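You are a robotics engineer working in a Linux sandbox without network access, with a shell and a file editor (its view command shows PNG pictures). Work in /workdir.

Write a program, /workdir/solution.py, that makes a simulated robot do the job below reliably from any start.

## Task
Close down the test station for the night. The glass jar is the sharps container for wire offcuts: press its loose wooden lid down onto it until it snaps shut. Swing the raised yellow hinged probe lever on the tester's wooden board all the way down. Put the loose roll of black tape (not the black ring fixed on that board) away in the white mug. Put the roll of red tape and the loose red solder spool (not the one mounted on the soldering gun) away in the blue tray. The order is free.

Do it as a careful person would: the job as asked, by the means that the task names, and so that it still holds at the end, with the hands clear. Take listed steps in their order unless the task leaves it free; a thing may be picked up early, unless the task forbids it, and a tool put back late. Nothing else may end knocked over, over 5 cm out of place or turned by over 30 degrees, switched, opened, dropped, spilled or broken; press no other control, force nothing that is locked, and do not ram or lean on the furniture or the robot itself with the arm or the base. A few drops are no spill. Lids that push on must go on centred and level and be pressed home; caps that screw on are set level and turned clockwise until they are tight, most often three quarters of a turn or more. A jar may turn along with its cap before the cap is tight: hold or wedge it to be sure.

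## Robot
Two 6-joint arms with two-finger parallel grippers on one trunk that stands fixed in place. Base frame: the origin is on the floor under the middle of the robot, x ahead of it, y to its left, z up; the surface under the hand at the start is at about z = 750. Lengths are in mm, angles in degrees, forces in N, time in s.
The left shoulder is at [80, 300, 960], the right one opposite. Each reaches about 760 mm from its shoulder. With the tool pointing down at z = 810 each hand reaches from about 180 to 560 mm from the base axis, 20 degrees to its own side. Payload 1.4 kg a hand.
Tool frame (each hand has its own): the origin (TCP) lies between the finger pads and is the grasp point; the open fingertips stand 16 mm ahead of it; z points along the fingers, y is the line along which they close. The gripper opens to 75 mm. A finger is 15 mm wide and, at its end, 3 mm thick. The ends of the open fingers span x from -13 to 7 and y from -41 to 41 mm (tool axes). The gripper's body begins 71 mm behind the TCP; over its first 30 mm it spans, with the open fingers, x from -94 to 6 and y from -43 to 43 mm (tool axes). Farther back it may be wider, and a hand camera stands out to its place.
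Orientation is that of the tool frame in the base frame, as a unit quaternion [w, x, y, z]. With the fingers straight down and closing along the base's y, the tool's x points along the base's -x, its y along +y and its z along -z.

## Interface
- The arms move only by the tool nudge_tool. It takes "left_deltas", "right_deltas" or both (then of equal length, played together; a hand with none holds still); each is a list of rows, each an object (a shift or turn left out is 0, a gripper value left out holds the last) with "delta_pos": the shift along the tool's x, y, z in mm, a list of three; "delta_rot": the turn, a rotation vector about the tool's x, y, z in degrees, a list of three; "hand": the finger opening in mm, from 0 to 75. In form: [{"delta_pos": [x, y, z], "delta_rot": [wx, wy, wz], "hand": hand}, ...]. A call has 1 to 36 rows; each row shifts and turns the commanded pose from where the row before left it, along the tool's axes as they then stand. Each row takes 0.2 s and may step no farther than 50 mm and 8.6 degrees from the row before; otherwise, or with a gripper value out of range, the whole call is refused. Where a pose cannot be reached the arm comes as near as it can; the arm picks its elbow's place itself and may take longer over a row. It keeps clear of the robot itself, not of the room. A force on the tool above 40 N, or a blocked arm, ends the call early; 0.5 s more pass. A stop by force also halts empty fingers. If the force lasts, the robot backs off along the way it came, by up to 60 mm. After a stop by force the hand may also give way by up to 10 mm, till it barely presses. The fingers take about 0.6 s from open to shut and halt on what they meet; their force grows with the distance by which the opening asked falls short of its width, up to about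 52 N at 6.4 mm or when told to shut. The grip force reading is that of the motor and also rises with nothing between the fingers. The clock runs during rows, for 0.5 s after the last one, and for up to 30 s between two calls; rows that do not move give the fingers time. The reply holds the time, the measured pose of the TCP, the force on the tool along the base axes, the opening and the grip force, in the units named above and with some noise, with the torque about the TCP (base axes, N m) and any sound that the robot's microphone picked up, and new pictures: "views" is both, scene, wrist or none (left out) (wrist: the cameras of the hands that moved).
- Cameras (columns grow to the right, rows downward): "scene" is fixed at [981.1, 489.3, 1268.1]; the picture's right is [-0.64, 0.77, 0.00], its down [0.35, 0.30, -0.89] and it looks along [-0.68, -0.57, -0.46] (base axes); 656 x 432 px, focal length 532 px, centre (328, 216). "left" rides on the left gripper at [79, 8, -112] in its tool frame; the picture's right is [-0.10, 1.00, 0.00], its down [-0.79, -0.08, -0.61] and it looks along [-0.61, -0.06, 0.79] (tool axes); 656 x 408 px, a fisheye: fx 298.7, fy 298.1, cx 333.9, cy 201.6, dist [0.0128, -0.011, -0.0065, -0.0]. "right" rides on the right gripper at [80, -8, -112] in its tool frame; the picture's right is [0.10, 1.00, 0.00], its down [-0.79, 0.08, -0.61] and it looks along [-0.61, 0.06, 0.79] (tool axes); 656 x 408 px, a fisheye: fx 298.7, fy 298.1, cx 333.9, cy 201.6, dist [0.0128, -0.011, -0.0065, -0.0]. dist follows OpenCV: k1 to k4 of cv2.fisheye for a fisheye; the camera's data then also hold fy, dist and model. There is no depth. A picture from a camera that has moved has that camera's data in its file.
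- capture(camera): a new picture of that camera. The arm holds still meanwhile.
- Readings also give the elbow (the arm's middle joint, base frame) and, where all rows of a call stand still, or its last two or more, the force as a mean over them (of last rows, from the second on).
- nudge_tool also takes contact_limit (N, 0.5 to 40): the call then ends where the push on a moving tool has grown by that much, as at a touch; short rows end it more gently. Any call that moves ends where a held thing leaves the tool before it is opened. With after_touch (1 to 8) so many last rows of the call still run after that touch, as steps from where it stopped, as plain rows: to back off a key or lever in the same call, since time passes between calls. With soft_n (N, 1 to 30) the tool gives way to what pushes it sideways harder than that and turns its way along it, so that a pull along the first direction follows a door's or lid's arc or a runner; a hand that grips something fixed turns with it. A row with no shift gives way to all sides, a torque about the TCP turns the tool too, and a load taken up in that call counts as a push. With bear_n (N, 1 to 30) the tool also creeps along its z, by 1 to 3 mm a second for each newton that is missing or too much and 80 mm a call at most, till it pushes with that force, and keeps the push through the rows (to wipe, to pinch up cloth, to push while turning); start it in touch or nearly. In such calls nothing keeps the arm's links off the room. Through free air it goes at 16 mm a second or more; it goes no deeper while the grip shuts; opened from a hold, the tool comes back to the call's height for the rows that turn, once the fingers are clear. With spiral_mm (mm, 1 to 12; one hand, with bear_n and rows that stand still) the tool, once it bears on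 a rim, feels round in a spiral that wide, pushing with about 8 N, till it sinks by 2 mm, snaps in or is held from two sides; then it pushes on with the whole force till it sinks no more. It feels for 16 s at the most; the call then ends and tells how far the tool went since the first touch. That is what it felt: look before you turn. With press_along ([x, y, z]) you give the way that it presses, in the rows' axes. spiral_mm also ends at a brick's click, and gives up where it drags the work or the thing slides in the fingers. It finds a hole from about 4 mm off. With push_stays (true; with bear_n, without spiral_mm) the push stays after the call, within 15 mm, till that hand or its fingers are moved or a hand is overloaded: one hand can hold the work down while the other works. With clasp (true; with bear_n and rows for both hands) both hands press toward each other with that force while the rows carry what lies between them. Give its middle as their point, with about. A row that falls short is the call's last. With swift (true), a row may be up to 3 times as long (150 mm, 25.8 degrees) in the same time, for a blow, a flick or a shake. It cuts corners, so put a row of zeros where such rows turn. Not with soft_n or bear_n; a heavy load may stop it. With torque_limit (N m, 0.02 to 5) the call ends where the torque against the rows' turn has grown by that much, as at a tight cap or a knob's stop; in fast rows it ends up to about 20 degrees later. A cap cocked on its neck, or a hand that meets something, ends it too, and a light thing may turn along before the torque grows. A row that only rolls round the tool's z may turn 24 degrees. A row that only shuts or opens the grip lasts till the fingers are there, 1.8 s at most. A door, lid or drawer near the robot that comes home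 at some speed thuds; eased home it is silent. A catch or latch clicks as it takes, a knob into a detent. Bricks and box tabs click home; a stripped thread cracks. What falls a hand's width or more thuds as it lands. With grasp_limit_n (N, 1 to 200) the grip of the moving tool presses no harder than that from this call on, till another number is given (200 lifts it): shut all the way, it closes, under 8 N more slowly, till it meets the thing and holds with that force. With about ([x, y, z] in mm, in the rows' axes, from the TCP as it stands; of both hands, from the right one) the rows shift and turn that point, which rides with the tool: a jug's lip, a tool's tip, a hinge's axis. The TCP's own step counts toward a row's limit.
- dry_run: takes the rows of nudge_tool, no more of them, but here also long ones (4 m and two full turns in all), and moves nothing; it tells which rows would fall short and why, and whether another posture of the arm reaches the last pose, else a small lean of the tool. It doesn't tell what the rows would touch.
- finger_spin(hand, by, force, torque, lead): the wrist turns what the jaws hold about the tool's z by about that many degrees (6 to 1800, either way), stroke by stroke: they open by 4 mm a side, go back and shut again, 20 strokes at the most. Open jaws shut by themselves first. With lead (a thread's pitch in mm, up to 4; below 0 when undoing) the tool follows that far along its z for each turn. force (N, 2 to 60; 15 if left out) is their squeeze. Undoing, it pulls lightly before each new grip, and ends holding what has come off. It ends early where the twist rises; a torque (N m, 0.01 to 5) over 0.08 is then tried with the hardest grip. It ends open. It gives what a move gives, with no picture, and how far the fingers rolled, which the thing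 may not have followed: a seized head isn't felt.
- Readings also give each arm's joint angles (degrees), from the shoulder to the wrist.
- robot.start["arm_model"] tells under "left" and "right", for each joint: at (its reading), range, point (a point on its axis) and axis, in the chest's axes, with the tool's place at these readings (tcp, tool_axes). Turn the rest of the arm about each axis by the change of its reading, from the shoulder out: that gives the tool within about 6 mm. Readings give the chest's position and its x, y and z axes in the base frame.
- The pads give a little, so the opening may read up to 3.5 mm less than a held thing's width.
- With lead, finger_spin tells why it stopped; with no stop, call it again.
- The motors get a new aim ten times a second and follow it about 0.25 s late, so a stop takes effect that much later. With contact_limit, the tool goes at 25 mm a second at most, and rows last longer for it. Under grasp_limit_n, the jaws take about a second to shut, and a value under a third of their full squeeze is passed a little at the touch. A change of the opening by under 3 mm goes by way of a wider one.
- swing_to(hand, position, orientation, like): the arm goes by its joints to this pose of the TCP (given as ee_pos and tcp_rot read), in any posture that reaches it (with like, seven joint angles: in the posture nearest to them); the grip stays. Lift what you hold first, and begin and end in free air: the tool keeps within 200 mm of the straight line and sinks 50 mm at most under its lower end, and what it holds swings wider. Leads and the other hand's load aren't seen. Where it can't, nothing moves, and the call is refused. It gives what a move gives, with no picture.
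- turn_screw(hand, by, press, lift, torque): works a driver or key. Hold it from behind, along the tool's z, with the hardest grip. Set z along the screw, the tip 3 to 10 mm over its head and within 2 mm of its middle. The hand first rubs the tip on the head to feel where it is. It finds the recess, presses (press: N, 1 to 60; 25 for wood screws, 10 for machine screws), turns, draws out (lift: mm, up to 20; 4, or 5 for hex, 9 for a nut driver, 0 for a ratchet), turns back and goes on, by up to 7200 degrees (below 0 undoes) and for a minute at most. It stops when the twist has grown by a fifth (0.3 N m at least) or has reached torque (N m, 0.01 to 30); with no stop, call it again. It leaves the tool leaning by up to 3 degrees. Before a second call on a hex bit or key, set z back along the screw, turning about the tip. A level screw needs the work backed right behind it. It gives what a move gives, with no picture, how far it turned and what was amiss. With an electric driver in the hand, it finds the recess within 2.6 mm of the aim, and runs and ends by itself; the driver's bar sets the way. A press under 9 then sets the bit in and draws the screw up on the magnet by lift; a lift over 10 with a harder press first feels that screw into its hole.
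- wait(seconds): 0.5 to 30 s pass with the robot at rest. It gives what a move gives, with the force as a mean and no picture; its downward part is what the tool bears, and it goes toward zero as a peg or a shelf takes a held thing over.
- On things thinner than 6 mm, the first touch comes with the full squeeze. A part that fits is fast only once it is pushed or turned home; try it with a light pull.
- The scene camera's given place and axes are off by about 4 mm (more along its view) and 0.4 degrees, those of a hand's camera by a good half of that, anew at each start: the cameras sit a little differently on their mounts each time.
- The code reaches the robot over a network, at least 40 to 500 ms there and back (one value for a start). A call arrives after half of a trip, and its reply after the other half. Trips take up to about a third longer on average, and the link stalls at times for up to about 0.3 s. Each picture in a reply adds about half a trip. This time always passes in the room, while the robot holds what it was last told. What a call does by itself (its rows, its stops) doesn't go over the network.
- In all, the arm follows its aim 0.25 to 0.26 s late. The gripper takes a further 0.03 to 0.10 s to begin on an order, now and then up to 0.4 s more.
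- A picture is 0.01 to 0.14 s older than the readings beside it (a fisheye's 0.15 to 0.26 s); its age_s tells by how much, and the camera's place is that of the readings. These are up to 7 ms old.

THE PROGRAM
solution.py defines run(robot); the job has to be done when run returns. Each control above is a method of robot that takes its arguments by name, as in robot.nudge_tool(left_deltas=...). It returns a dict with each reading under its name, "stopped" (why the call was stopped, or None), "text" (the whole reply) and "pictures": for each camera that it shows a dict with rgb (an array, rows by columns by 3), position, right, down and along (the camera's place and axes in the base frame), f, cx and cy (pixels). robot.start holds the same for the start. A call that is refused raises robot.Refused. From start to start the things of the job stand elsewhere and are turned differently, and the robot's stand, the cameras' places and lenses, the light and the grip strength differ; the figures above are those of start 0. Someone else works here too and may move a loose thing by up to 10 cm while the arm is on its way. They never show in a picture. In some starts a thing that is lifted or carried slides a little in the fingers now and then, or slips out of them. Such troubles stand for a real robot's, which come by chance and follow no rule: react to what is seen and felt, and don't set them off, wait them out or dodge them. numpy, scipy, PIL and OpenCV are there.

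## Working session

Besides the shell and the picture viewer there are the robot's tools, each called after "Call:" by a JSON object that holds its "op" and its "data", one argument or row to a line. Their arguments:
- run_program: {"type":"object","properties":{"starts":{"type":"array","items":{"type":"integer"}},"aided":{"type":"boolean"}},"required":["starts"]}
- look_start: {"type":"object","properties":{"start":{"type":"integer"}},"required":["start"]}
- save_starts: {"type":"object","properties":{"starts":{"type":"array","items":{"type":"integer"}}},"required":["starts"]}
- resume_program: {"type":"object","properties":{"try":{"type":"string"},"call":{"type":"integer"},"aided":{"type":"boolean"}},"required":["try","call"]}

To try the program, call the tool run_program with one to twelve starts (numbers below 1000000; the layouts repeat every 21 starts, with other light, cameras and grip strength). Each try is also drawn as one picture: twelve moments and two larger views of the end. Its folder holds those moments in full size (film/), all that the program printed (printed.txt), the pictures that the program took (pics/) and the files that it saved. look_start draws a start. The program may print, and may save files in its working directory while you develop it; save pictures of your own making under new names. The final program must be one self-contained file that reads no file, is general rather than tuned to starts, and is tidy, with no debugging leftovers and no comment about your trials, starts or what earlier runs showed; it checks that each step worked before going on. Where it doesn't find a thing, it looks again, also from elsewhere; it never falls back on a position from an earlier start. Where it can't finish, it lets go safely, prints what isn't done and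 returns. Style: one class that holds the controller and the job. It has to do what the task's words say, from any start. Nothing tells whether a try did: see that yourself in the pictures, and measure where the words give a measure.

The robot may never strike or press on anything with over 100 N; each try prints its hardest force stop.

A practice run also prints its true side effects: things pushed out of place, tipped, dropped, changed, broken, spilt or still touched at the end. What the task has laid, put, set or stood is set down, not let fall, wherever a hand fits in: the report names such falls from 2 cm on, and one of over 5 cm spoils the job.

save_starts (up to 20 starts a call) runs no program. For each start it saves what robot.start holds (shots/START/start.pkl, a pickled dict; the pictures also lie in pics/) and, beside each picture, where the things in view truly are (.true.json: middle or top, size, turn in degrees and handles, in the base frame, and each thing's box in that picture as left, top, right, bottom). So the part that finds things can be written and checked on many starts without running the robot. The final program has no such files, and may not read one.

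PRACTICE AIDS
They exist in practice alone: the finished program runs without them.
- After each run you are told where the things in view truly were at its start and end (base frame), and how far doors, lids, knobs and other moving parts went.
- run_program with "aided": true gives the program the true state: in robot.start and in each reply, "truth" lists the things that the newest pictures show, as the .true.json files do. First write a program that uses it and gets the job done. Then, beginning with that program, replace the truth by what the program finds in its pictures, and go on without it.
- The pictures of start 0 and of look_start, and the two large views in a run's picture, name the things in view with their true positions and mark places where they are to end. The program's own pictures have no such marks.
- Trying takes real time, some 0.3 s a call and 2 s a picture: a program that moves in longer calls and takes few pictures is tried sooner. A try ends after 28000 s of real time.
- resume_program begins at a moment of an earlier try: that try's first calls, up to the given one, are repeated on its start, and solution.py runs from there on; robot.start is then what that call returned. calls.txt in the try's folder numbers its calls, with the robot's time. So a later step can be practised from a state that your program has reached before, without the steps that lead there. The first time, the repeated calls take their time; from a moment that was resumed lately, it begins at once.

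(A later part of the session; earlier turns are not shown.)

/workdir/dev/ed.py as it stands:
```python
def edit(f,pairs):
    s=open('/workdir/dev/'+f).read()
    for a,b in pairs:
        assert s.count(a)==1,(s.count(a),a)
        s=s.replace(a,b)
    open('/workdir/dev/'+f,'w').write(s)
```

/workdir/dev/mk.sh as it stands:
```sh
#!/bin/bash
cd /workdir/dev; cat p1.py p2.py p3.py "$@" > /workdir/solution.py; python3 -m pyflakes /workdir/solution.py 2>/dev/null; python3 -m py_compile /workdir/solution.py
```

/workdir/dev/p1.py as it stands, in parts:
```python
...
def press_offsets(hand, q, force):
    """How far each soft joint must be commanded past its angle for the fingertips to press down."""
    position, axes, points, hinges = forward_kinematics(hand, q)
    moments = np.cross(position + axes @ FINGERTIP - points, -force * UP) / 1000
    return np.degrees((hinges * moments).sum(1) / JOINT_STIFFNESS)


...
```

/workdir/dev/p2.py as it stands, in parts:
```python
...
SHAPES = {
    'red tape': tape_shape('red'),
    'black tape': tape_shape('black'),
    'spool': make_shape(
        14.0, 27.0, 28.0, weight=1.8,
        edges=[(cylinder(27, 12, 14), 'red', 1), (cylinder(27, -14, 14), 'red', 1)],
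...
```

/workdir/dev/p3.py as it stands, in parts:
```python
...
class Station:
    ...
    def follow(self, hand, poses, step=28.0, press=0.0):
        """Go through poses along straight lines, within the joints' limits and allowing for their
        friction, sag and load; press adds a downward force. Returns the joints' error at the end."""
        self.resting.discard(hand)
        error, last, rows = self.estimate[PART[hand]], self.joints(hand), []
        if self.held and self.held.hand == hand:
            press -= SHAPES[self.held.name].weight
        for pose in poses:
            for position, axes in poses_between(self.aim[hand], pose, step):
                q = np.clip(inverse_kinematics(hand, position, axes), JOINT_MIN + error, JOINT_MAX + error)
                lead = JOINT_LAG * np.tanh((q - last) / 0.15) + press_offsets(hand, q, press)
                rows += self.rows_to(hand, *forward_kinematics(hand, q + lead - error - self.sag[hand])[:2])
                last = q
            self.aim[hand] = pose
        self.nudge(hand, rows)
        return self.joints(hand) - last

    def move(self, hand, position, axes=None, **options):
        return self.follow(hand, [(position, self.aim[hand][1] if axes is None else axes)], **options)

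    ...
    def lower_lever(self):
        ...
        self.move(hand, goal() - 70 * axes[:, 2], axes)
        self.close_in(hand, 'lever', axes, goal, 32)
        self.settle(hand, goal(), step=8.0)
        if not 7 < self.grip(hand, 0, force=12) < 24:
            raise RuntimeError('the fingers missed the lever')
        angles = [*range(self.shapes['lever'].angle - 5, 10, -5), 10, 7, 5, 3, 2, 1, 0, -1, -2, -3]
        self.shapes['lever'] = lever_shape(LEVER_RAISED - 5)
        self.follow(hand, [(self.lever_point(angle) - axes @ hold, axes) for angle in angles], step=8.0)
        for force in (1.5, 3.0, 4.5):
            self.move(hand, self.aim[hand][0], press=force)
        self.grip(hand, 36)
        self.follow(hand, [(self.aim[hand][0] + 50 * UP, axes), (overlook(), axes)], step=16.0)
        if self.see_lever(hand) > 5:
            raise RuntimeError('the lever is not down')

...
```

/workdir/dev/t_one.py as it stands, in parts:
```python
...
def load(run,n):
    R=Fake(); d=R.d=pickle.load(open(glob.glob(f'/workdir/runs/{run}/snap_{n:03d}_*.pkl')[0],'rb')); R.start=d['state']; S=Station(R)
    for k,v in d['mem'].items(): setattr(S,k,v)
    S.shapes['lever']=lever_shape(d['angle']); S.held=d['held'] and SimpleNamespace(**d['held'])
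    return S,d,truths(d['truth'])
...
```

```bash
cd /workdir/dev; python3 - <<'E'
from ed import edit
edit('p3.py',[
('''        friction, sag and load; press adds a downward force. Returns the joints' error at the end."""''',
 '''        friction, sag and load. Press is a downward force, or one for each pose. Returns the joints'
        error at the end."""'''),
("""        if self.held and self.held.hand == hand:
            press -= SHAPES[self.held.name].weight
        for pose in poses:
""","""        weight = SHAPES[self.held.name].weight if self.held and self.held.hand == hand else 0.0
        for pose, force in zip(poses, np.broadcast_to(press, len(poses))):
"""),
("press_offsets(hand, q, press)","press_offsets(hand, q, force - weight)"),
("""        for force in (1.5, 3.0, 4.5):
            self.move(hand, self.aim[hand][0], press=force)
""","""        forces = [*np.linspace(0.3, 7.5, 25), 6, 4, 2, 1]  # the hinge is stiff: ease it home
        self.follow(hand, [self.aim[hand]] * len(forces), press=forces)
"""),
])
E
./mk.sh hook.py
```

```text
(no output)
```

Call:
{"op": "run_program", "data": {
  "starts": [73,74,75,76,77,78,79,80,81,82,83],
  "aided": true
}}

```text
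start 73: the program ran to its end; ended at 220 s after 124 calls; force stops 1, the hardest at 40 N; side effects: none; picture: runs/024_start73/film.png
truly, at the start (base frame, mm): glass storage jar middle [495.0, -28.0, 792.0], turned -135.0 degrees; probe lever middle [534.0, -246.0, 823.0], turned to 95.0 degrees (shut 0.0, open 95.0); insulating tape middle [545.0, 165.0, 759.0], turned 35.0 degrees; mug middle [602.0, 51.0, 797.0], turned 116.0 degrees; solder spool middle [477.0, 83.0, 764.0], turned -38.0 degrees; blue tray middle [334.0, -99.0, 765.0], turned 51.0 degrees; insulating tape middle [407.0, 30.0, 759.0], turned 75.0 degrees; kitchen scale middle [226.0, -247.0, 759.0], turned -135.0 degrees; lid middle [492.0, -32.0, 844.0], turned -135.0 degrees; soldering gun plug middle [455.0, 125.0, 665.0], turned -135.0 degrees; led tester cord middle [514.0, -343.0, 776.0]
truly, at the end (base frame, mm): glass storage jar middle [495.0, -28.0, 792.0], turned -135.0 degrees; probe lever middle [497.0, -209.0, 780.0], turned to -0.0 degrees (shut 0.0, open 95.0); mug middle [602.0, 51.0, 797.0], turned 116.0 degrees; solder spool middle [298.0, -70.0, 768.0], turned -29.0 degrees; blue tray middle [333.0, -100.0, 765.0], turned 52.0 degrees; insulating tape middle [368.0, -126.0, 763.0], turned 78.0 degrees; kitchen scale middle [226.0, -247.0, 759.0], turned -135.0 degrees; led tester cord middle [514.0, -343.0, 776.0]; fume fan plug middle [445.0, -530.0, 787.0], turned -135.0 degrees; led tester plug middle [516.0, -460.0, 787.0], turned -135.0 degrees; fume fan cord middle [576.0, -314.0, 761.0]; test button middle [625.0, -206.0, 817.0], slid to -0.0 (shut 0.0, open 4.0); lid middle [495.0, -28.0, 838.0], turned -141.0 degrees; soldering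 gun plug middle [455.0, 125.0, 665.0], turned -135.0 degrees; voltage dial middle [660.0, -177.0, 820.0], turned to 0.0 degrees (shut -40.0, open 40.0)
truly, parts that move: probe lever turns from 0 (shut) to 95 (open) degrees: 95 at the start, -0 to 95 on the way, -0 at the end; test button slides from 0 (shut) to 4 (open) mm: -0 at the start, -0 to -0 on the way, -0 at the end; voltage dial turns from -40 (shut) to 40 (open) degrees: 0 at the start, 0 to 0 on the way, 0 at the end; tester power switch slides from 0 (shut) to 12 (open) mm: 0 at the start, 0 to 0 on the way, 0 at the end; top bench drawer unit drawer slides from 0 (shut) to 315 (open) mm: 0 at the start, 0 to 0 on the way, 0 at the end; pliers handle turns from 0 (shut) to 32 (open) degrees: 17 at the start, 17 to 17 on the way, 17 at the end; kitchen scale tare button slides from 0 (shut) to 2 (open) mm: -0 at the start, -0 to -0 on the way, -0 at the end; gun power switch slides from 0 (shut) to 8 (open) mm: 8 at the start, 8 to 8 on the way, 8 at the end
lid: stopped in row 2 (right hand): the force on the tool passed its limit at 40 N (the readings are from after the stop); the commanded pose is now the measured one
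The test station is closed down.

start 74: the program ran to its end; ended at 209 s after 119 calls; force stops 0; side effects: none; picture: runs/024_start74/film.png
truly, at the start (base frame, mm): glass storage jar middle [495.0, -28.0, 792.0], turned -135.0 degrees; probe lever middle [534.0, -246.0, 823.0], turned to 95.0 degrees (shut 0.0, open 95.0); insulating tape middle [564.0, 152.0, 759.0], turned -29.0 degrees; mug middle [627.0, 44.0, 797.0], turned -97.0 degrees; solder spool middle [459.0, 86.0, 764.0], turned 175.0 degrees; blue tray middle [350.0, -110.0, 765.0], turned -132.0 degrees; insulating tape middle [392.0, 21.0, 759.0], turned -114.0 degrees; led tester cord middle [514.0, -343.0, 776.0]; led tester plug middle [516.0, -460.0, 787.0], turned -135.0 degrees; kitchen scale middle [226.0, -247.0, 759.0], turned -135.0 degrees; fume fan cord middle [576.0, -314.0, 761.0]; fume fan plug middle [445.0, -530.0, 787.0], turned -135.0 degrees; test button middle [625.0, -206.0, 817.0], slid to -0.0 (shut 0.0, open 4.0); soldering gun plug middle [455.0, 125.0, 665.0], turned -135.0 degrees; lid middle [492.0, -32.0, 844.0], turned -135.0 degrees; voltage dial middle [660.0, -177.0, 820.0], turned to 0.0 degrees (shut -40.0, open 40.0)
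truly, at the end (base frame, mm): glass storage jar middle [495.0, -28.0, 792.0], turned -135.0 degrees; probe lever middle [497.0, -209.0, 780.0], turned to -0.0 degrees (shut 0.0, open 95.0); mug middle [627.0, 44.0, 797.0], turned -96.0 degrees; solder spool middle [314.0, -76.0, 768.0], turned -168.0 degrees; blue tray middle [350.0, -110.0, 765.0], turned -132.0 degrees; insulating tape middle [380.0, -138.0, 763.0], turned -143.0 degrees; kitchen scale middle [226.0, -247.0, 759.0], turned -135.0 degrees; led tester cord middle [514.0, -343.0, 776.0]; fume fan plug middle [445.0, -530.0, 787.0], turned -135.0 degrees; led tester plug middle [516.0, -460.0, 787.0], turned -135.0 degrees; fume fan cord middle [576.0, -314.0, 761.0]; test button middle [625.0, -206.0, 817.0], slid to -0.0 (shut 0.0, open 4.0); lid middle [496.0, -28.0, 838.0], turned -138.0 degrees; soldering gun plug middle [455.0, 125.0, 665.0], turned -135.0 degrees; voltage dial middle [660.0, -177.0, 820.0], turned to 0.0 degrees (shut -40.0, open 40.0); soldering gun middle [700.0, 338.0, 766.0], turned -133.0 degrees
truly, parts that move: probe lever turns from 0 (shut) to 95 (open) degrees: 95 at the start, -0 to 95 on the way, -0 at the end; test button slides from 0 (shut) to 4 (open) mm: -0 at the start, -0 to -0 on the way, -0 at the end; voltage dial turns from -40 (shut) to 40 (open) degrees: 0 at the start, 0 to 0 on the way, 0 at the end; tester power switch slides from 0 (shut) to 12 (open) mm: 0 at the start, 0 to 0 on the way, 0 at the end; pliers handle turns from 0 (shut) to 32 (open) degrees: 17 at the start, 17 to 17 on the way, 17 at the end; kitchen scale tare button slides from 0 (shut) to 2 (open) mm: -0 at the start, -0 to -0 on the way, -0 at the end; gun power switch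 slides from 0 (shut) to 8 (open) mm: 8 at the start, 8 to 8 on the way, 8 at the end
The test station is closed down.

start 75: the program ran to its end; ended at 208 s after 119 calls; force stops 0; side effects: none; picture: runs/024_start75/film.png
truly, at the start (base frame, mm): glass storage jar middle [530.0, 7.0, 792.0], turned -135.0 degrees; probe lever middle [570.0, -210.0, 823.0], turned to 95.0 degrees (shut 0.0, open 95.0); insulating tape middle [610.0, 211.0, 759.0], turned -176.0 degrees; mug middle [670.0, 133.0, 797.0], turned 45.0 degrees; solder spool middle [513.0, 123.0, 764.0], turned -22.0 degrees; blue tray middle [385.0, -74.0, 765.0], turned -132.0 degrees; insulating tape middle [416.0, 77.0, 759.0], turned -112.0 degrees; led tester cord middle [550.0, -308.0, 776.0]; kitchen scale middle [262.0, -212.0, 759.0], turned -135.0 degrees; led tester plug middle [552.0, -424.0, 787.0], turned -135.0 degrees; fume fan plug middle [481.0, -495.0, 787.0], turned -135.0 degrees; fume fan cord middle [612.0, -279.0, 761.0]; soldering gun plug middle [490.0, 160.0, 665.0], turned -135.0 degrees; test button middle [660.0, -171.0, 817.0], slid to -0.0 (shut 0.0, open 4.0); lid middle [527.0, 3.0, 844.0], turned -135.0 degrees; voltage dial middle [696.0, -141.0, 820.0], turned to 0.0 degrees (shut -40.0, open 40.0)
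truly, at the end (base frame, mm): glass storage jar middle [530.0, 7.0, 792.0], turned -135.0 degrees; probe lever middle [532.0, -173.0, 780.0], turned to -0.0 degrees (shut 0.0, open 95.0); mug middle [670.0, 133.0, 797.0], turned 45.0 degrees; solder spool middle [349.0, -44.0, 768.0], turned 11.0 degrees; blue tray middle [385.0, -75.0, 765.0], turned -132.0 degrees; insulating tape middle [420.0, -102.0, 763.0], turned -124.0 degrees; kitchen scale middle [262.0, -212.0, 759.0], turned -135.0 degrees; kitchen scale tare button middle [162.0, -190.0, 769.0], slid to -0.0 (shut 0.0, open 2.0); fume fan plug middle [481.0, -495.0, 787.0], turned -135.0 degrees; led tester cord middle [550.0, -308.0, 776.0]; led tester plug middle [552.0, -424.0, 787.0], turned -135.0 degrees; fume fan cord middle [612.0, -279.0, 761.0]; soldering gun plug middle [490.0, 160.0, 665.0], turned -135.0 degrees; lid middle [531.0, 8.0, 838.0], turned -135.0 degrees; test button middle [660.0, -171.0, 817.0], slid to -0.0 (shut 0.0, open 4.0)
truly, parts that move: probe lever turns from 0 (shut) to 95 (open) degrees: 95 at the start, -0 to 95 on the way, -0 at the end; test button slides from 0 (shut) to 4 (open) mm: -0 at the start, -0 to -0 on the way, -0 at the end; voltage dial turns from -40 (shut) to 40 (open) degrees: 0 at the start, 0 to 0 on the way, 0 at the end; top bench drawer unit drawer slides from 0 (shut) to 315 (open) mm: 0 at the start, 0 to 0 on the way, 0 at the end; kitchen scale tare button slides from 0 (shut) to 2 (open) mm: -0 at the start, -0 to -0 on the way, -0 at the end; tester power switch slides from 0 (shut) to 12 (open) mm: 0 at the start, 0 to 0 on the way, 0 at the end; pliers handle turns from 0 (shut) to 32 (open) degrees: 17 at the start, 17 to 17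 on the way, 17 at the end; gun power switch slides from 0 (shut) to 8 (open) mm: 8 at the start, 8 to 8 on the way, 8 at the end
The test station is closed down.

start 76: the program ran to its end; ended at 244 s after 121 calls; force stops 0; side effects: none; picture: runs/024_start76/film.png
truly, at the start (base frame, mm): glass storage jar middle [495.0, -28.0, 792.0], turned -135.0 degrees; probe lever middle [534.0, -246.0, 823.0], turned to 95.0 degrees (shut 0.0, open 95.0); insulating tape middle [561.0, 159.0, 759.0], turned -30.0 degrees; mug middle [635.0, 98.0, 797.0], turned 45.0 degrees; solder spool middle [429.0, 109.0, 764.0], turned 123.0 degrees; blue tray middle [366.0, -144.0, 765.0], turned -140.0 degrees; insulating tape middle [383.0, 13.0, 759.0], turned 41.0 degrees; kitchen scale middle [226.0, -247.0, 759.0], turned -135.0 degrees; lid middle [492.0, -32.0, 844.0], turned -135.0 degrees; led tester cord middle [514.0, -343.0, 776.0]; soldering gun plug middle [455.0, 125.0, 665.0], turned -135.0 degrees
truly, at the end (base frame, mm): glass storage jar middle [495.0, -28.0, 792.0], turned -135.0 degrees; probe lever middle [497.0, -209.0, 780.0], turned to -0.0 degrees (shut 0.0, open 95.0); mug middle [635.0, 98.0, 797.0], turned 45.0 degrees; solder spool middle [331.0, -108.0, 768.0], turned 108.0 degrees; blue tray middle [366.0, -144.0, 765.0], turned -140.0 degrees; insulating tape middle [393.0, -174.0, 763.0], turned -73.0 degrees; kitchen scale middle [226.0, -247.0, 759.0], turned -135.0 degrees; led tester cord middle [514.0, -343.0, 776.0]; fume fan plug middle [445.0, -530.0, 787.0], turned -135.0 degrees; led tester plug middle [516.0, -460.0, 787.0], turned -135.0 degrees; fume fan cord middle [576.0, -314.0,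 761.0]; test button middle [625.0, -206.0, 817.0], slid to -0.0 (shut 0.0, open 4.0); lid middle [495.0, -28.0, 838.0], turned -135.0 degrees; soldering gun plug middle [455.0, 125.0, 665.0], turned -135.0 degrees; voltage dial middle [660.0, -177.0, 820.0], turned to 0.0 degrees (shut -40.0, open 40.0); soldering gun middle [700.0, 338.0, 766.0], turned -133.0 degrees
truly, parts that move: probe lever turns from 0 (shut) to 95 (open) degrees: 95 at the start, 0 to 95 on the way, -0 at the end; test button slides from 0 (shut) to 4 (open) mm: -0 at the start, -0 to -0 on the way, -0 at the end; voltage dial turns from -40 (shut) to 40 (open) degrees: 0 at the start, 0 to 0 on the way, 0 at the end; tester power switch slides from 0 (shut) to 12 (open) mm: 0 at the start, 0 to 0 on the way, 0 at the end; pliers handle turns from 0 (shut) to 32 (open) degrees: 17 at the start, 17 to 17 on the way, 17 at the end; gun power switch slides from 0 (shut) to 8 (open) mm: 8 at the start, 8 to 8 on the way, 8 at the end
The test station is closed down.

start 77: the program ran to its end; ended at 239 s after 129 calls; force stops 1, the hardest at 40 N; side effects: none; picture: runs/024_start77/film.png
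truly, at the start (base frame, mm): glass storage jar middle [495.0, -28.0, 792.0], turned -135.0 degrees; probe lever middle [534.0, -246.0, 823.0], turned to 95.0 degrees (shut 0.0, open 95.0); insulating tape middle [535.0, 146.0, 759.0], turned 128.0 degrees; mug middle [613.0, 64.0, 797.0], turned 135.0 degrees; solder spool middle [460.0, 106.0, 764.0], turned -135.0 degrees; blue tray middle [350.0, -110.0, 765.0], turned -132.0 degrees; insulating tape middle [395.0, 54.0, 759.0], turned -140.0 degrees; kitchen scale middle [226.0, -247.0, 759.0], turned -135.0 degrees; lid middle [492.0, -32.0, 844.0], turned -135.0 degrees; soldering gun plug middle [455.0, 125.0, 665.0], turned -135.0 degrees; led tester cord middle [514.0, -343.0, 776.0]
truly, at the end (base frame, mm): glass storage jar middle [495.0, -28.0, 792.0], turned -135.0 degrees; probe lever middle [497.0, -209.0, 780.0], turned to -0.0 degrees (shut 0.0, open 95.0); mug middle [613.0, 64.0, 797.0], turned 135.0 degrees; solder spool middle [313.0, -75.0, 768.0], turned 180.0 degrees; blue tray middle [350.0, -110.0, 765.0], turned -132.0 degrees; insulating tape middle [382.0, -135.0, 763.0], turned 139.0 degrees; kitchen scale middle [226.0, -247.0, 759.0], turned -135.0 degrees; led tester cord middle [514.0, -343.0, 776.0]; fume fan plug middle [445.0, -530.0, 787.0], turned -135.0 degrees; led tester plug middle [516.0, -460.0, 787.0], turned -135.0 degrees; fume fan cord middle [576.0, -314.0, 761.0]; test button middle [625.0, -206.0, 817.0], slid to -0.0 (shut 0.0, open 4.0); lid middle [495.0, -28.0, 837.0], turned -139.0 degrees; soldering gun plug middle [455.0, 125.0, 665.0], turned -135.0 degrees; voltage dial middle [660.0, -177.0, 820.0], turned to 0.0 degrees (shut -40.0, open 40.0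)
truly, parts that move: probe lever turns from 0 (shut) to 95 (open) degrees: 95 at the start, 0 to 95 on the way, -0 at the end; test button slides from 0 (shut) to 4 (open) mm: -0 at the start, -0 to -0 on the way, -0 at the end; voltage dial turns from -40 (shut) to 40 (open) degrees: 0 at the start, 0 to 0 on the way, 0 at the end; tester power switch slides from 0 (shut) to 12 (open) mm: 0 at the start, 0 to 0 on the way, 0 at the end; pliers handle turns from 0 (shut) to 32 (open) degrees: 17 at the start, 17 to 17 on the way, 17 at the end; gun power switch slides from 0 (shut) to 8 (open) mm: 8 at the start, 8 to 8 on the way, 8 at the end
lid: stopped in row 2 (right hand): the force on the tool passed its limit at 40 N (the readings are from after the stop); the commanded pose is now the measured one
The test station is closed down.

start 78: the program ran to its end; ended at 232 s after 132 calls; force stops 0; side effects: none; picture: runs/024_start78/film.png
truly, at the start (base frame, mm): glass storage jar middle [530.0, -64.0, 792.0], turned -135.0 degrees; probe lever middle [570.0, -281.0, 823.0], turned to 95.0 degrees (shut 0.0, open 95.0); insulating tape middle [617.0, 172.0, 759.0], turned -51.0 degrees; mug middle [656.0, 7.0, 797.0], turned -37.0 degrees; solder spool middle [523.0, 112.0, 764.0], turned -107.0 degrees; blue tray middle [356.0, -118.0, 765.0], turned -122.0 degrees; insulating tape middle [433.0, 4.0, 759.0], turned -101.0 degrees; kitchen scale middle [262.0, -283.0, 759.0], turned -135.0 degrees; kitchen scale tare button middle [162.0, -261.0, 769.0], slid to -0.0 (shut 0.0, open 2.0); lid middle [527.0, -67.0, 844.0], turned -135.0 degrees; led tester cord middle [550.0, -379.0, 776.0]
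truly, at the end (base frame, mm): glass storage jar middle [548.0, -47.0, 792.0], turned -134.0 degrees; probe lever middle [532.0, -244.0, 780.0], turned to -0.0 degrees (shut 0.0, open 95.0); mug middle [656.0, 7.0, 797.0], turned -37.0 degrees; solder spool middle [390.0, -142.0, 768.0], turned -137.0 degrees; blue tray middle [356.0, -118.0, 765.0], turned -122.0 degrees; insulating tape middle [319.0, -92.0, 763.0], turned -134.0 degrees; kitchen scale middle [262.0, -283.0, 759.0], turned -135.0 degrees; kitchen scale tare button middle [162.0, -261.0, 769.0], slid to -0.0 (shut 0.0, open 2.0); led tester cord middle [550.0, -379.0, 776.0]; fume fan plug middle [481.0, -566.0, 787.0], turned -135.0 degrees; led tester plug middle [552.0, -495.0, 787.0], turned -135.0 degrees; fume fan cord middle [612.0, -350.0, 761.0]; lid middle [548.0, -47.0, 838.0], turned -134.0 degrees; test button middle [660.0, -242.0, 817.0], slid to -0.0 (shut 0.0, open 4.0); soldering gun plug middle [490.0, 90.0, 665.0], turned -135.0 degrees; voltage dial middle [696.0, -212.0, 820.0], turned to 0.0 degrees (shut -40.0, open 40.0)
truly, parts that move: probe lever turns from 0 (shut) to 95 (open) degrees: 95 at the start, -0 to 95 on the way, -0 at the end; kitchen scale tare button slides from 0 (shut) to 2 (open) mm: -0 at the start, -0 to -0 on the way, -0 at the end; test button slides from 0 (shut) to 4 (open) mm: -0 at the start, -0 to -0 on the way, -0 at the end; voltage dial turns from -40 (shut) to 40 (open) degrees: 0 at the start, 0 to 0 on the way, 0 at the end; tester power switch slides from 0 (shut) to 12 (open) mm: 0 at the start, 0 to 0 on the way, 0 at the end; pliers handle turns from 0 (shut) to 32 (open) degrees: 17 at the start, 17 to 17 on the way, 17 at the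 end; top bench drawer unit drawer slides from 0 (shut) to 315 (open) mm: 0 at the start, 0 to 0 on the way, 0 at the end; gun power switch slides from 0 (shut) to 8 (open) mm: 8 at the start, 8 to 8 on the way, 8 at the end
lid: something is in the way
The test station is closed down.

start 79: the program ran to its end; ended at 286 s after 148 calls; force stops 0; side effects: none; picture: runs/024_start79/film.png
truly, at the start (base frame, mm): glass storage jar middle [495.0, -28.0, 792.0], turned -135.0 degrees; probe lever middle [534.0, -246.0, 823.0], turned to 95.0 degrees (shut 0.0, open 95.0); insulating tape middle [547.0, 132.0, 759.0], turned -45.0 degrees; mug middle [646.0, 81.0, 797.0], turned 137.0 degrees; solder spool middle [448.0, 118.0, 764.0], turned -59.0 degrees; blue tray middle [313.0, -76.0, 765.0], turned -146.0 degrees; insulating tape middle [368.0, 52.0, 759.0], turned 137.0 degrees; kitchen scale middle [226.0, -247.0, 759.0], turned -135.0 degrees; lid middle [492.0, -32.0, 844.0], turned -135.0 degrees; led tester cord middle [514.0, -343.0, 776.0]; soldering gun plug middle [455.0, 125.0, 665.0], turned -135.0 degrees; test button middle [625.0, -206.0, 817.0], slid to -0.0 (shut 0.0, open 4.0)
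truly, at the end (base frame, mm): glass storage jar middle [495.0, -28.0, 792.0], turned -135.0 degrees; probe lever middle [497.0, -209.0, 780.0], turned to -0.0 degrees (shut 0.0, open 95.0); mug middle [646.0, 81.0, 797.0], turned 137.0 degrees; solder spool middle [287.0, -39.0, 768.0], turned -103.0 degrees; blue tray middle [310.0, -79.0, 765.0], turned -146.0 degrees; insulating tape middle [336.0, -110.0, 763.0], turned 45.0 degrees; kitchen scale middle [226.0, -247.0, 759.0], turned -135.0 degrees; led tester cord middle [514.0, -343.0, 776.0]; fume fan plug middle [445.0, -530.0, 787.0], turned -135.0 degrees; led tester plug middle [516.0, -460.0, 787.0], turned -135.0 degrees; fume fan cord middle [576.0, -314.0, 761.0]; test button middle [625.0, -206.0, 817.0], slid to -0.0 (shut 0.0, open 4.0); lid middle [495.0, -28.0, 838.0], turned -135.0 degrees; soldering gun plug middle [455.0, 125.0, 665.0], turned -135.0 degrees; voltage dial middle [660.0, -177.0, 820.0], turned to 0.0 degrees (shut -40.0, open 40.0); soldering gun middle [700.0, 338.0, 766.0], turned -133.0 degrees
truly, parts that move: probe lever turns from 0 (shut) to 95 (open) degrees: 95 at the start, -0 to 95 on the way, -0 at the end; test button slides from 0 (shut) to 4 (open) mm: -0 at the start, -0 to -0 on the way, -0 at the end; voltage dial turns from -40 (shut) to 40 (open) degrees: 0 at the start, 0 to 0 on the way, 0 at the end; tester power switch slides from 0 (shut) to 12 (open) mm: 0 at the start, 0 to 0 on the way, 0 at the end; pliers handle turns from 0 (shut) to 32 (open) degrees: 17 at the start, 17 to 17 on the way, 17 at the end; gun power switch slides from 0 (shut) to 8 (open) mm: 8 at the start, 8 to 8 on the way, 8 at the end; fan switch slides from 0 (shut) to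 12 (open) mm: 0 at the start, 0 to 0 on the way, 0 at the end
lid: the lid is still askew
The test station is closed down.

start 80: the program ran to its end; ended at 222 s after 128 calls; force stops 0; side effects: none; picture: runs/024_start80/film.png
truly, at the start (base frame, mm): glass storage jar middle [530.0, -64.0, 792.0], turned -135.0 degrees; probe lever middle [570.0, -281.0, 823.0], turned to 95.0 degrees (shut 0.0, open 95.0); insulating tape middle [595.0, 130.0, 759.0], turned 153.0 degrees; mug middle [665.0, 20.0, 797.0], turned 62.0 degrees; solder spool middle [499.0, 54.0, 764.0], turned -159.0 degrees; blue tray middle [385.0, -145.0, 765.0], turned -132.0 degrees; insulating tape middle [436.0, -5.0, 759.0], turned 35.0 degrees; kitchen scale middle [262.0, -283.0, 759.0], turned -135.0 degrees; kitchen scale tare button middle [162.0, -261.0, 769.0], slid to -0.0 (shut 0.0, open 2.0); lid middle [527.0, -67.0, 844.0], turned -135.0 degrees; led tester cord middle [550.0, -379.0, 776.0]
truly, at the end (base frame, mm): glass storage jar middle [531.0, -63.0, 792.0], turned -135.0 degrees; probe lever middle [532.0, -244.0, 780.0], turned to -0.0 degrees (shut 0.0, open 95.0); mug middle [665.0, 20.0, 797.0], turned 62.0 degrees; solder spool middle [351.0, -112.0, 768.0], turned -140.0 degrees; blue tray middle [385.0, -145.0, 765.0], turned -132.0 degrees; insulating tape middle [416.0, -174.0, 763.0], turned 21.0 degrees; kitchen scale middle [262.0, -283.0, 759.0], turned -135.0 degrees; kitchen scale tare button middle [162.0, -261.0, 769.0], slid to -0.0 (shut 0.0, open 2.0); led tester cord middle [550.0, -379.0, 776.0]; fume fan plug middle [481.0, -566.0, 787.0], turned -135.0 degrees; led tester plug middle [552.0, -495.0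, 787.0], turned -135.0 degrees; fume fan cord middle [612.0, -350.0, 761.0]; lid middle [531.0, -63.0, 837.0], turned -136.0 degrees; test button middle [660.0, -242.0, 817.0], slid to -0.0 (shut 0.0, open 4.0); soldering gun plug middle [490.0, 90.0, 665.0], turned -135.0 degrees; voltage dial middle [696.0, -212.0, 820.0], turned to 0.0 degrees (shut -40.0, open 40.0)
truly, parts that move: probe lever turns from 0 (shut) to 95 (open) degrees: 95 at the start, 0 to 95 on the way, -0 at the end; kitchen scale tare button slides from 0 (shut) to 2 (open) mm: -0 at the start, -0 to -0 on the way, -0 at the end; test button slides from 0 (shut) to 4 (open) mm: -0 at the start, -0 to -0 on the way, -0 at the end; voltage dial turns from -40 (shut) to 40 (open) degrees: 0 at the start, 0 to 0 on the way, 0 at the end; tester power switch slides from 0 (shut) to 12 (open) mm: 0 at the start, 0 to 0 on the way, 0 at the end; top bench drawer unit drawer slides from 0 (shut) to 315 (open) mm: 0 at the start, 0 to 0 on the way, 0 at the end; pliers handle turns from 0 (shut) to 32 (open) degrees: 17 at the start, 17 to 17 on the way, 17 at the end; gun power switch slides from 0 (shut) to 8 (open) mm: 8 at the start, 8 to 8 on the way, 8 at the end
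lever: stopped in row 6 (right hand): the held thing left the tool; the commanded pose is now the measured one
The test station is closed down.

start 81: the program ran to its end; ended at 200 s after 120 calls; force stops 0; side effects: none; picture: runs/024_start81/film.png
truly, at the start (base frame, mm): glass storage jar middle [495.0, -28.0, 792.0], turned -135.0 degrees; probe lever middle [534.0, -246.0, 823.0], turned to 95.0 degrees (shut 0.0, open 95.0); insulating tape middle [560.0, 164.0, 759.0], turned -43.0 degrees; mug middle [641.0, 34.0, 797.0], turned -113.0 degrees; solder spool middle [450.0, 123.0, 764.0], turned 71.0 degrees; blue tray middle [315.0, -83.0, 765.0], turned 53.0 degrees; insulating tape middle [402.0, 30.0, 759.0], turned 36.0 degrees; led tester cord middle [514.0, -343.0, 776.0]; fume fan cord middle [576.0, -314.0, 761.0]; kitchen scale middle [226.0, -247.0, 759.0], turned -135.0 degrees; led tester plug middle [516.0, -460.0, 787.0], turned -135.0 degrees; fume fan plug middle [445.0, -530.0, 787.0], turned -135.0 degrees; test button middle [625.0, -206.0, 817.0], slid to -0.0 (shut 0.0, open 4.0); soldering gun plug middle [455.0, 125.0, 665.0], turned -135.0 degrees; lid middle [492.0, -32.0, 844.0], turned -135.0 degrees; voltage dial middle [660.0, -177.0, 820.0], turned to 0.0 degrees (shut -40.0, open 40.0)
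truly, at the end (base frame, mm): glass storage jar middle [495.0, -28.0, 792.0], turned -135.0 degrees; probe lever middle [497.0, -209.0, 780.0], turned to -0.0 degrees (shut 0.0, open 95.0); mug middle [640.0, 34.0, 797.0], turned -113.0 degrees; solder spool middle [277.0, -50.0, 768.0], turned 40.0 degrees; blue tray middle [315.0, -83.0, 765.0], turned 53.0 degrees; insulating tape middle [350.0, -109.0, 763.0], turned 40.0 degrees; kitchen scale middle [226.0, -247.0, 759.0], turned -135.0 degrees; led tester cord middle [514.0, -343.0, 776.0]; fume fan plug middle [445.0, -530.0, 787.0], turned -135.0 degrees; led tester plug middle [516.0, -460.0, 787.0], turned -135.0 degrees; fume fan cord middle [576.0, -314.0, 761.0]; lid middle [495.0, -28.0, 837.0], turned -138.0 degrees; test button middle [625.0, -206.0, 817.0], slid to -0.0 (shut 0.0, open 4.0); soldering gun plug middle [455.0, 125.0, 665.0], turned -135.0 degrees; voltage dial middle [660.0, -177.0, 820.0], turned to 0.0 degrees (shut -40.0, open 40.0); soldering gun middle [700.0, 338.0, 766.0], turned -133.0 degrees
truly, parts that move: probe lever turns from 0 (shut) to 95 (open) degrees: 95 at the start, -0 to 95 on the way, -0 at the end; test button slides from 0 (shut) to 4 (open) mm: -0 at the start, -0 to -0 on the way, -0 at the end; voltage dial turns from -40 (shut) to 40 (open) degrees: 0 at the start, 0 to 0 on the way, 0 at the end; tester power switch slides from 0 (shut) to 12 (open) mm: 0 at the start, 0 to 0 on the way, 0 at the end; top bench drawer unit drawer slides from 0 (shut) to 315 (open) mm: 0 at the start, 0 to 0 on the way, 0 at the end; gun power switch slides from 0 (shut) to 8 (open) mm: 8 at the start, 8 to 8 on the way, 8 at the end; pliers handle turns from 0 (shut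) to 32 (open) degrees: 17 at the start, 17 to 17 on the way, 17 at the end; fan switch slides from 0 (shut) to 12 (open) mm: 0 at the start, 0 to 0 on the way, 0 at the end
The test station is closed down.

start 82: the program ran to its end; ended at 241 s after 139 calls; force stops 1, the hardest at 40 N; side effects: none; picture: runs/024_start82/film.png
truly, at the start (base frame, mm): glass storage jar middle [495.0, -28.0, 792.0], turned -135.0 degrees; probe lever middle [534.0, -246.0, 823.0], turned to 95.0 degrees (shut 0.0, open 95.0); insulating tape middle [566.0, 177.0, 759.0], turned 160.0 degrees; mug middle [625.0, 32.0, 797.0], turned 17.0 degrees; solder spool middle [447.0, 119.0, 764.0], turned 174.0 degrees; blue tray middle [350.0, -110.0, 765.0], turned -132.0 degrees; insulating tape middle [368.0, 44.0, 759.0], turned -138.0 degrees; kitchen scale middle [226.0, -247.0, 759.0], turned -135.0 degrees; lid middle [492.0, -32.0, 844.0], turned -135.0 degrees; led tester cord middle [514.0, -343.0, 776.0]; soldering gun plug middle [455.0, 125.0, 665.0], turned -135.0 degrees
truly, at the end (base frame, mm): glass storage jar middle [513.0, -14.0, 792.0], turned -134.0 degrees; probe lever middle [497.0, -209.0, 780.0], turned to -0.0 degrees (shut 0.0, open 95.0); mug middle [625.0, 32.0, 797.0], turned 17.0 degrees; solder spool middle [310.0, -76.0, 768.0], turned 171.0 degrees; blue tray middle [346.0, -113.0, 765.0], turned -132.0 degrees; insulating tape middle [380.0, -142.0, 763.0], turned -152.0 degrees; kitchen scale middle [226.0, -247.0, 759.0], turned -135.0 degrees; led tester cord middle [514.0, -343.0, 776.0]; fume fan plug middle [445.0, -530.0, 787.0], turned -135.0 degrees; led tester plug middle [516.0, -460.0, 787.0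], turned -135.0 degrees; fume fan cord middle [576.0, -314.0, 761.0]; test button middle [625.0, -206.0, 817.0], slid to -0.0 (shut 0.0, open 4.0); lid middle [513.0, -14.0, 837.0], turned -138.0 degrees; soldering gun plug middle [455.0, 125.0, 665.0], turned -135.0 degrees; voltage dial middle [660.0, -177.0, 820.0], turned to 0.0 degrees (shut -40.0, open 40.0); soldering gun middle [700.0, 338.0, 766.0], turned -133.0 degrees
truly, parts that move: probe lever turns from 0 (shut) to 95 (open) degrees: 95 at the start, -0 to 95 on the way, -0 at the end; test button slides from 0 (shut) to 4 (open) mm: -0 at the start, -0 to -0 on the way, -0 at the end; voltage dial turns from -40 (shut) to 40 (open) degrees: 0 at the start, 0 to 0 on the way, 0 at the end; tester power switch slides from 0 (shut) to 12 (open) mm: 0 at the start, 0 to 0 on the way, 0 at the end; pliers handle turns from 0 (shut) to 32 (open) degrees: 17 at the start, 17 to 17 on the way, 17 at the end; gun power switch slides from 0 (shut) to 8 (open) mm: 8 at the start, 8 to 8 on the way, 8 at the end; kitchen scale tare button slides from 0 (shut) to 2 (open) mm: -0 at the start, -0 to -0 on the way, -0 at the end
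lid: something is in the way
recovery: stopped in row 4 (right hand): the force on the tool passed its limit at 40 N (the readings are from after the stop); the commanded pose is now the measured one
The test station is closed down.

start 83: the program ran to its end; ended at 211 s after 122 calls; force stops 0; side effects: none; picture: runs/024_start83/film.png
truly, at the start (base frame, mm): glass storage jar middle [495.0, -28.0, 792.0], turned -135.0 degrees; probe lever middle [534.0, -246.0, 823.0], turned to 95.0 degrees (shut 0.0, open 95.0); insulating tape middle [537.0, 170.0, 759.0], turned -135.0 degrees; mug middle [612.0, 56.0, 797.0], turned -177.0 degrees; solder spool middle [490.0, 103.0, 764.0], turned -162.0 degrees; blue tray middle [365.0, -109.0, 765.0], turned 43.0 degrees; insulating tape middle [412.0, 37.0, 759.0], turned -25.0 degrees; kitchen scale middle [226.0, -247.0, 759.0], turned -135.0 degrees; lid middle [492.0, -32.0, 844.0], turned -135.0 degrees; soldering gun plug middle [455.0, 125.0, 665.0], turned -135.0 degrees; led tester cord middle [514.0, -343.0, 776.0]
truly, at the end (base frame, mm): glass storage jar middle [495.0, -28.0, 792.0], turned -135.0 degrees; probe lever middle [497.0, -209.0, 780.0], turned to -0.0 degrees (shut 0.0, open 95.0); mug middle [612.0, 56.0, 797.0], turned -177.0 degrees; solder spool middle [336.0, -78.0, 768.0], turned 138.0 degrees; blue tray middle [365.0, -109.0, 765.0], turned 43.0 degrees; insulating tape middle [395.0, -140.0, 763.0], turned -41.0 degrees; kitchen scale middle [226.0, -247.0, 759.0], turned -135.0 degrees; led tester cord middle [514.0, -343.0, 776.0]; fume fan plug middle [445.0, -530.0, 787.0], turned -135.0 degrees; led tester plug middle [516.0, -460.0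, 787.0], turned -135.0 degrees; fume fan cord middle [576.0, -314.0, 761.0]; test button middle [625.0, -206.0, 817.0], slid to -0.0 (shut 0.0, open 4.0); lid middle [495.0, -28.0, 838.0], turned -136.0 degrees; soldering gun plug middle [455.0, 125.0, 665.0], turned -135.0 degrees; voltage dial middle [660.0, -177.0, 820.0], turned to 0.0 degrees (shut -40.0, open 40.0); soldering gun middle [700.0, 338.0, 766.0], turned -133.0 degrees
truly, parts that move: probe lever turns from 0 (shut) to 95 (open) degrees: 95 at the start, -0 to 95 on the way, -0 at the end; test button slides from 0 (shut) to 4 (open) mm: -0 at the start, -0 to -0 on the way, -0 at the end; voltage dial turns from -40 (shut) to 40 (open) degrees: 0 at the start, 0 to 0 on the way, 0 at the end; tester power switch slides from 0 (shut) to 12 (open) mm: 0 at the start, 0 to 0 on the way, 0 at the end; pliers handle turns from 0 (shut) to 32 (open) degrees: 17 at the start, 17 to 17 on the way, 17 at the end; kitchen scale tare button slides from 0 (shut) to 2 (open) mm: -0 at the start, -0 to -0 on the way, -0 at the end; gun power switch slides from 0 (shut) to 8 (open) mm: 8 at the start, 8 to 8 on the way, 8 at the end
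The test station is closed down.
```

```bash
cd /workdir/dev; ls; wc -l p1.py p2.py p3.py hook.py; cat mk.sh; cat sumlog.sh; cat lidlog.py
```

```text
a_col.py
a_fric.py
c_data.pkl
c_data.py
c_fing.py
c_fing2.py
c_fit.py
cam.py
d1.py
e1.py
e10.py
e2.py
e3.py
e4.py
e5.py
e6.py
e7.py
e8.py
e9.py
ed.py
fing.npy
h0.pkl
h1.pkl
hook.py
lib.py
lidlog.py
m0.png
m18.png
m9.png
mk.sh
montage.py
p1.py
p2.py
p3.py
p3_v2.py
replay.py
snaps.py
sumlog.sh
t_close.py
t_clut.py
t_col.py
t_handle.py
t_handle2.py
t_handle3.py
t_lev.py
t_lev2.py
t_lev3.py
t_lev4.py
t_lidc.py
t_lidc2.py
t_mc.py
t_one.py
t_panel.py
t_pitch.py
t_plan.py
t_reg.py
t_scene.py
t_tray.py
t_wrist.py
t_zoom.py
truth.py
v1
vt.py
z.png
z2.png
  145 p1.py
  269 p2.py
  757 p3.py
   60 hook.py
 1231 total
#!/bin/bash
cd /workdir/dev; cat p1.py p2.py p3.py "$@" > /workdir/solution.py; python3 -m pyflakes /workdir/solution.py 2>/dev/null; python3 -m py_compile /workdir/solution.py
#!/bin/bash
# short summary of a run's logs
for d in /workdir/runs/$1_start*; do echo "--- $(basename $d) $(tail -1 $d/log.txt | cut -d' ' -f1) $(tail -1 $d/printed.txt | cut -c1-80)"; grep -h "TROUBLE\|LEVER\|thud" $d/log.txt | sed 's/wrapped\///; s/RuntimeError//; s/; the commanded pose is now the measured one//; s/ aim .*heard/ heard/' | cut -c1-150; done
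import re,sys,glob,numpy as np
for f in sorted(glob.glob(f'/workdir/runs/{sys.argv[1]}_start*/log.txt')):
    L=open(f).read().split('===== lever')[0].split('\n'); out=[]; est=None; low=None; rel=None
    for l in L:
        m=re.search(r'lid:[\d.]+\((.*?)\) s(\d+)@(-?\d+).*TRUE lid \[(.*?)\] (\d+)',l)
        if m:
            e=np.array(m[1].split(','),float); c=np.array(m[4].split(),float)
            if out and 'after' not in ''.join(out): out.append(f'after:{m[5]}deg')
            if not out: est,low,tl=c+e,np.array([np.cos(np.radians(int(m[3]))),np.sin(np.radians(int(m[3]))),0]),m[2]
        m=re.search(r'centre_lid(/bear|/settle)? \w \d+ aim \[(.*?)\] err \[(.*?)\]',l)
        if m and est is not None:
            p=np.array(m[2].split(),float)+np.array(m[3].split(),float)
            if m[1]=='/settle': rel=p; out=[f's{tl} top{p[2]:.0f}']
            elif rel is not None: out.append(f"({(p-rel)@low:.0f},{p[2]-rel[2]:.0f})"+('S' if 'snap' in l else ''))
    print(f.split('/')[-2],' '.join(out))
```

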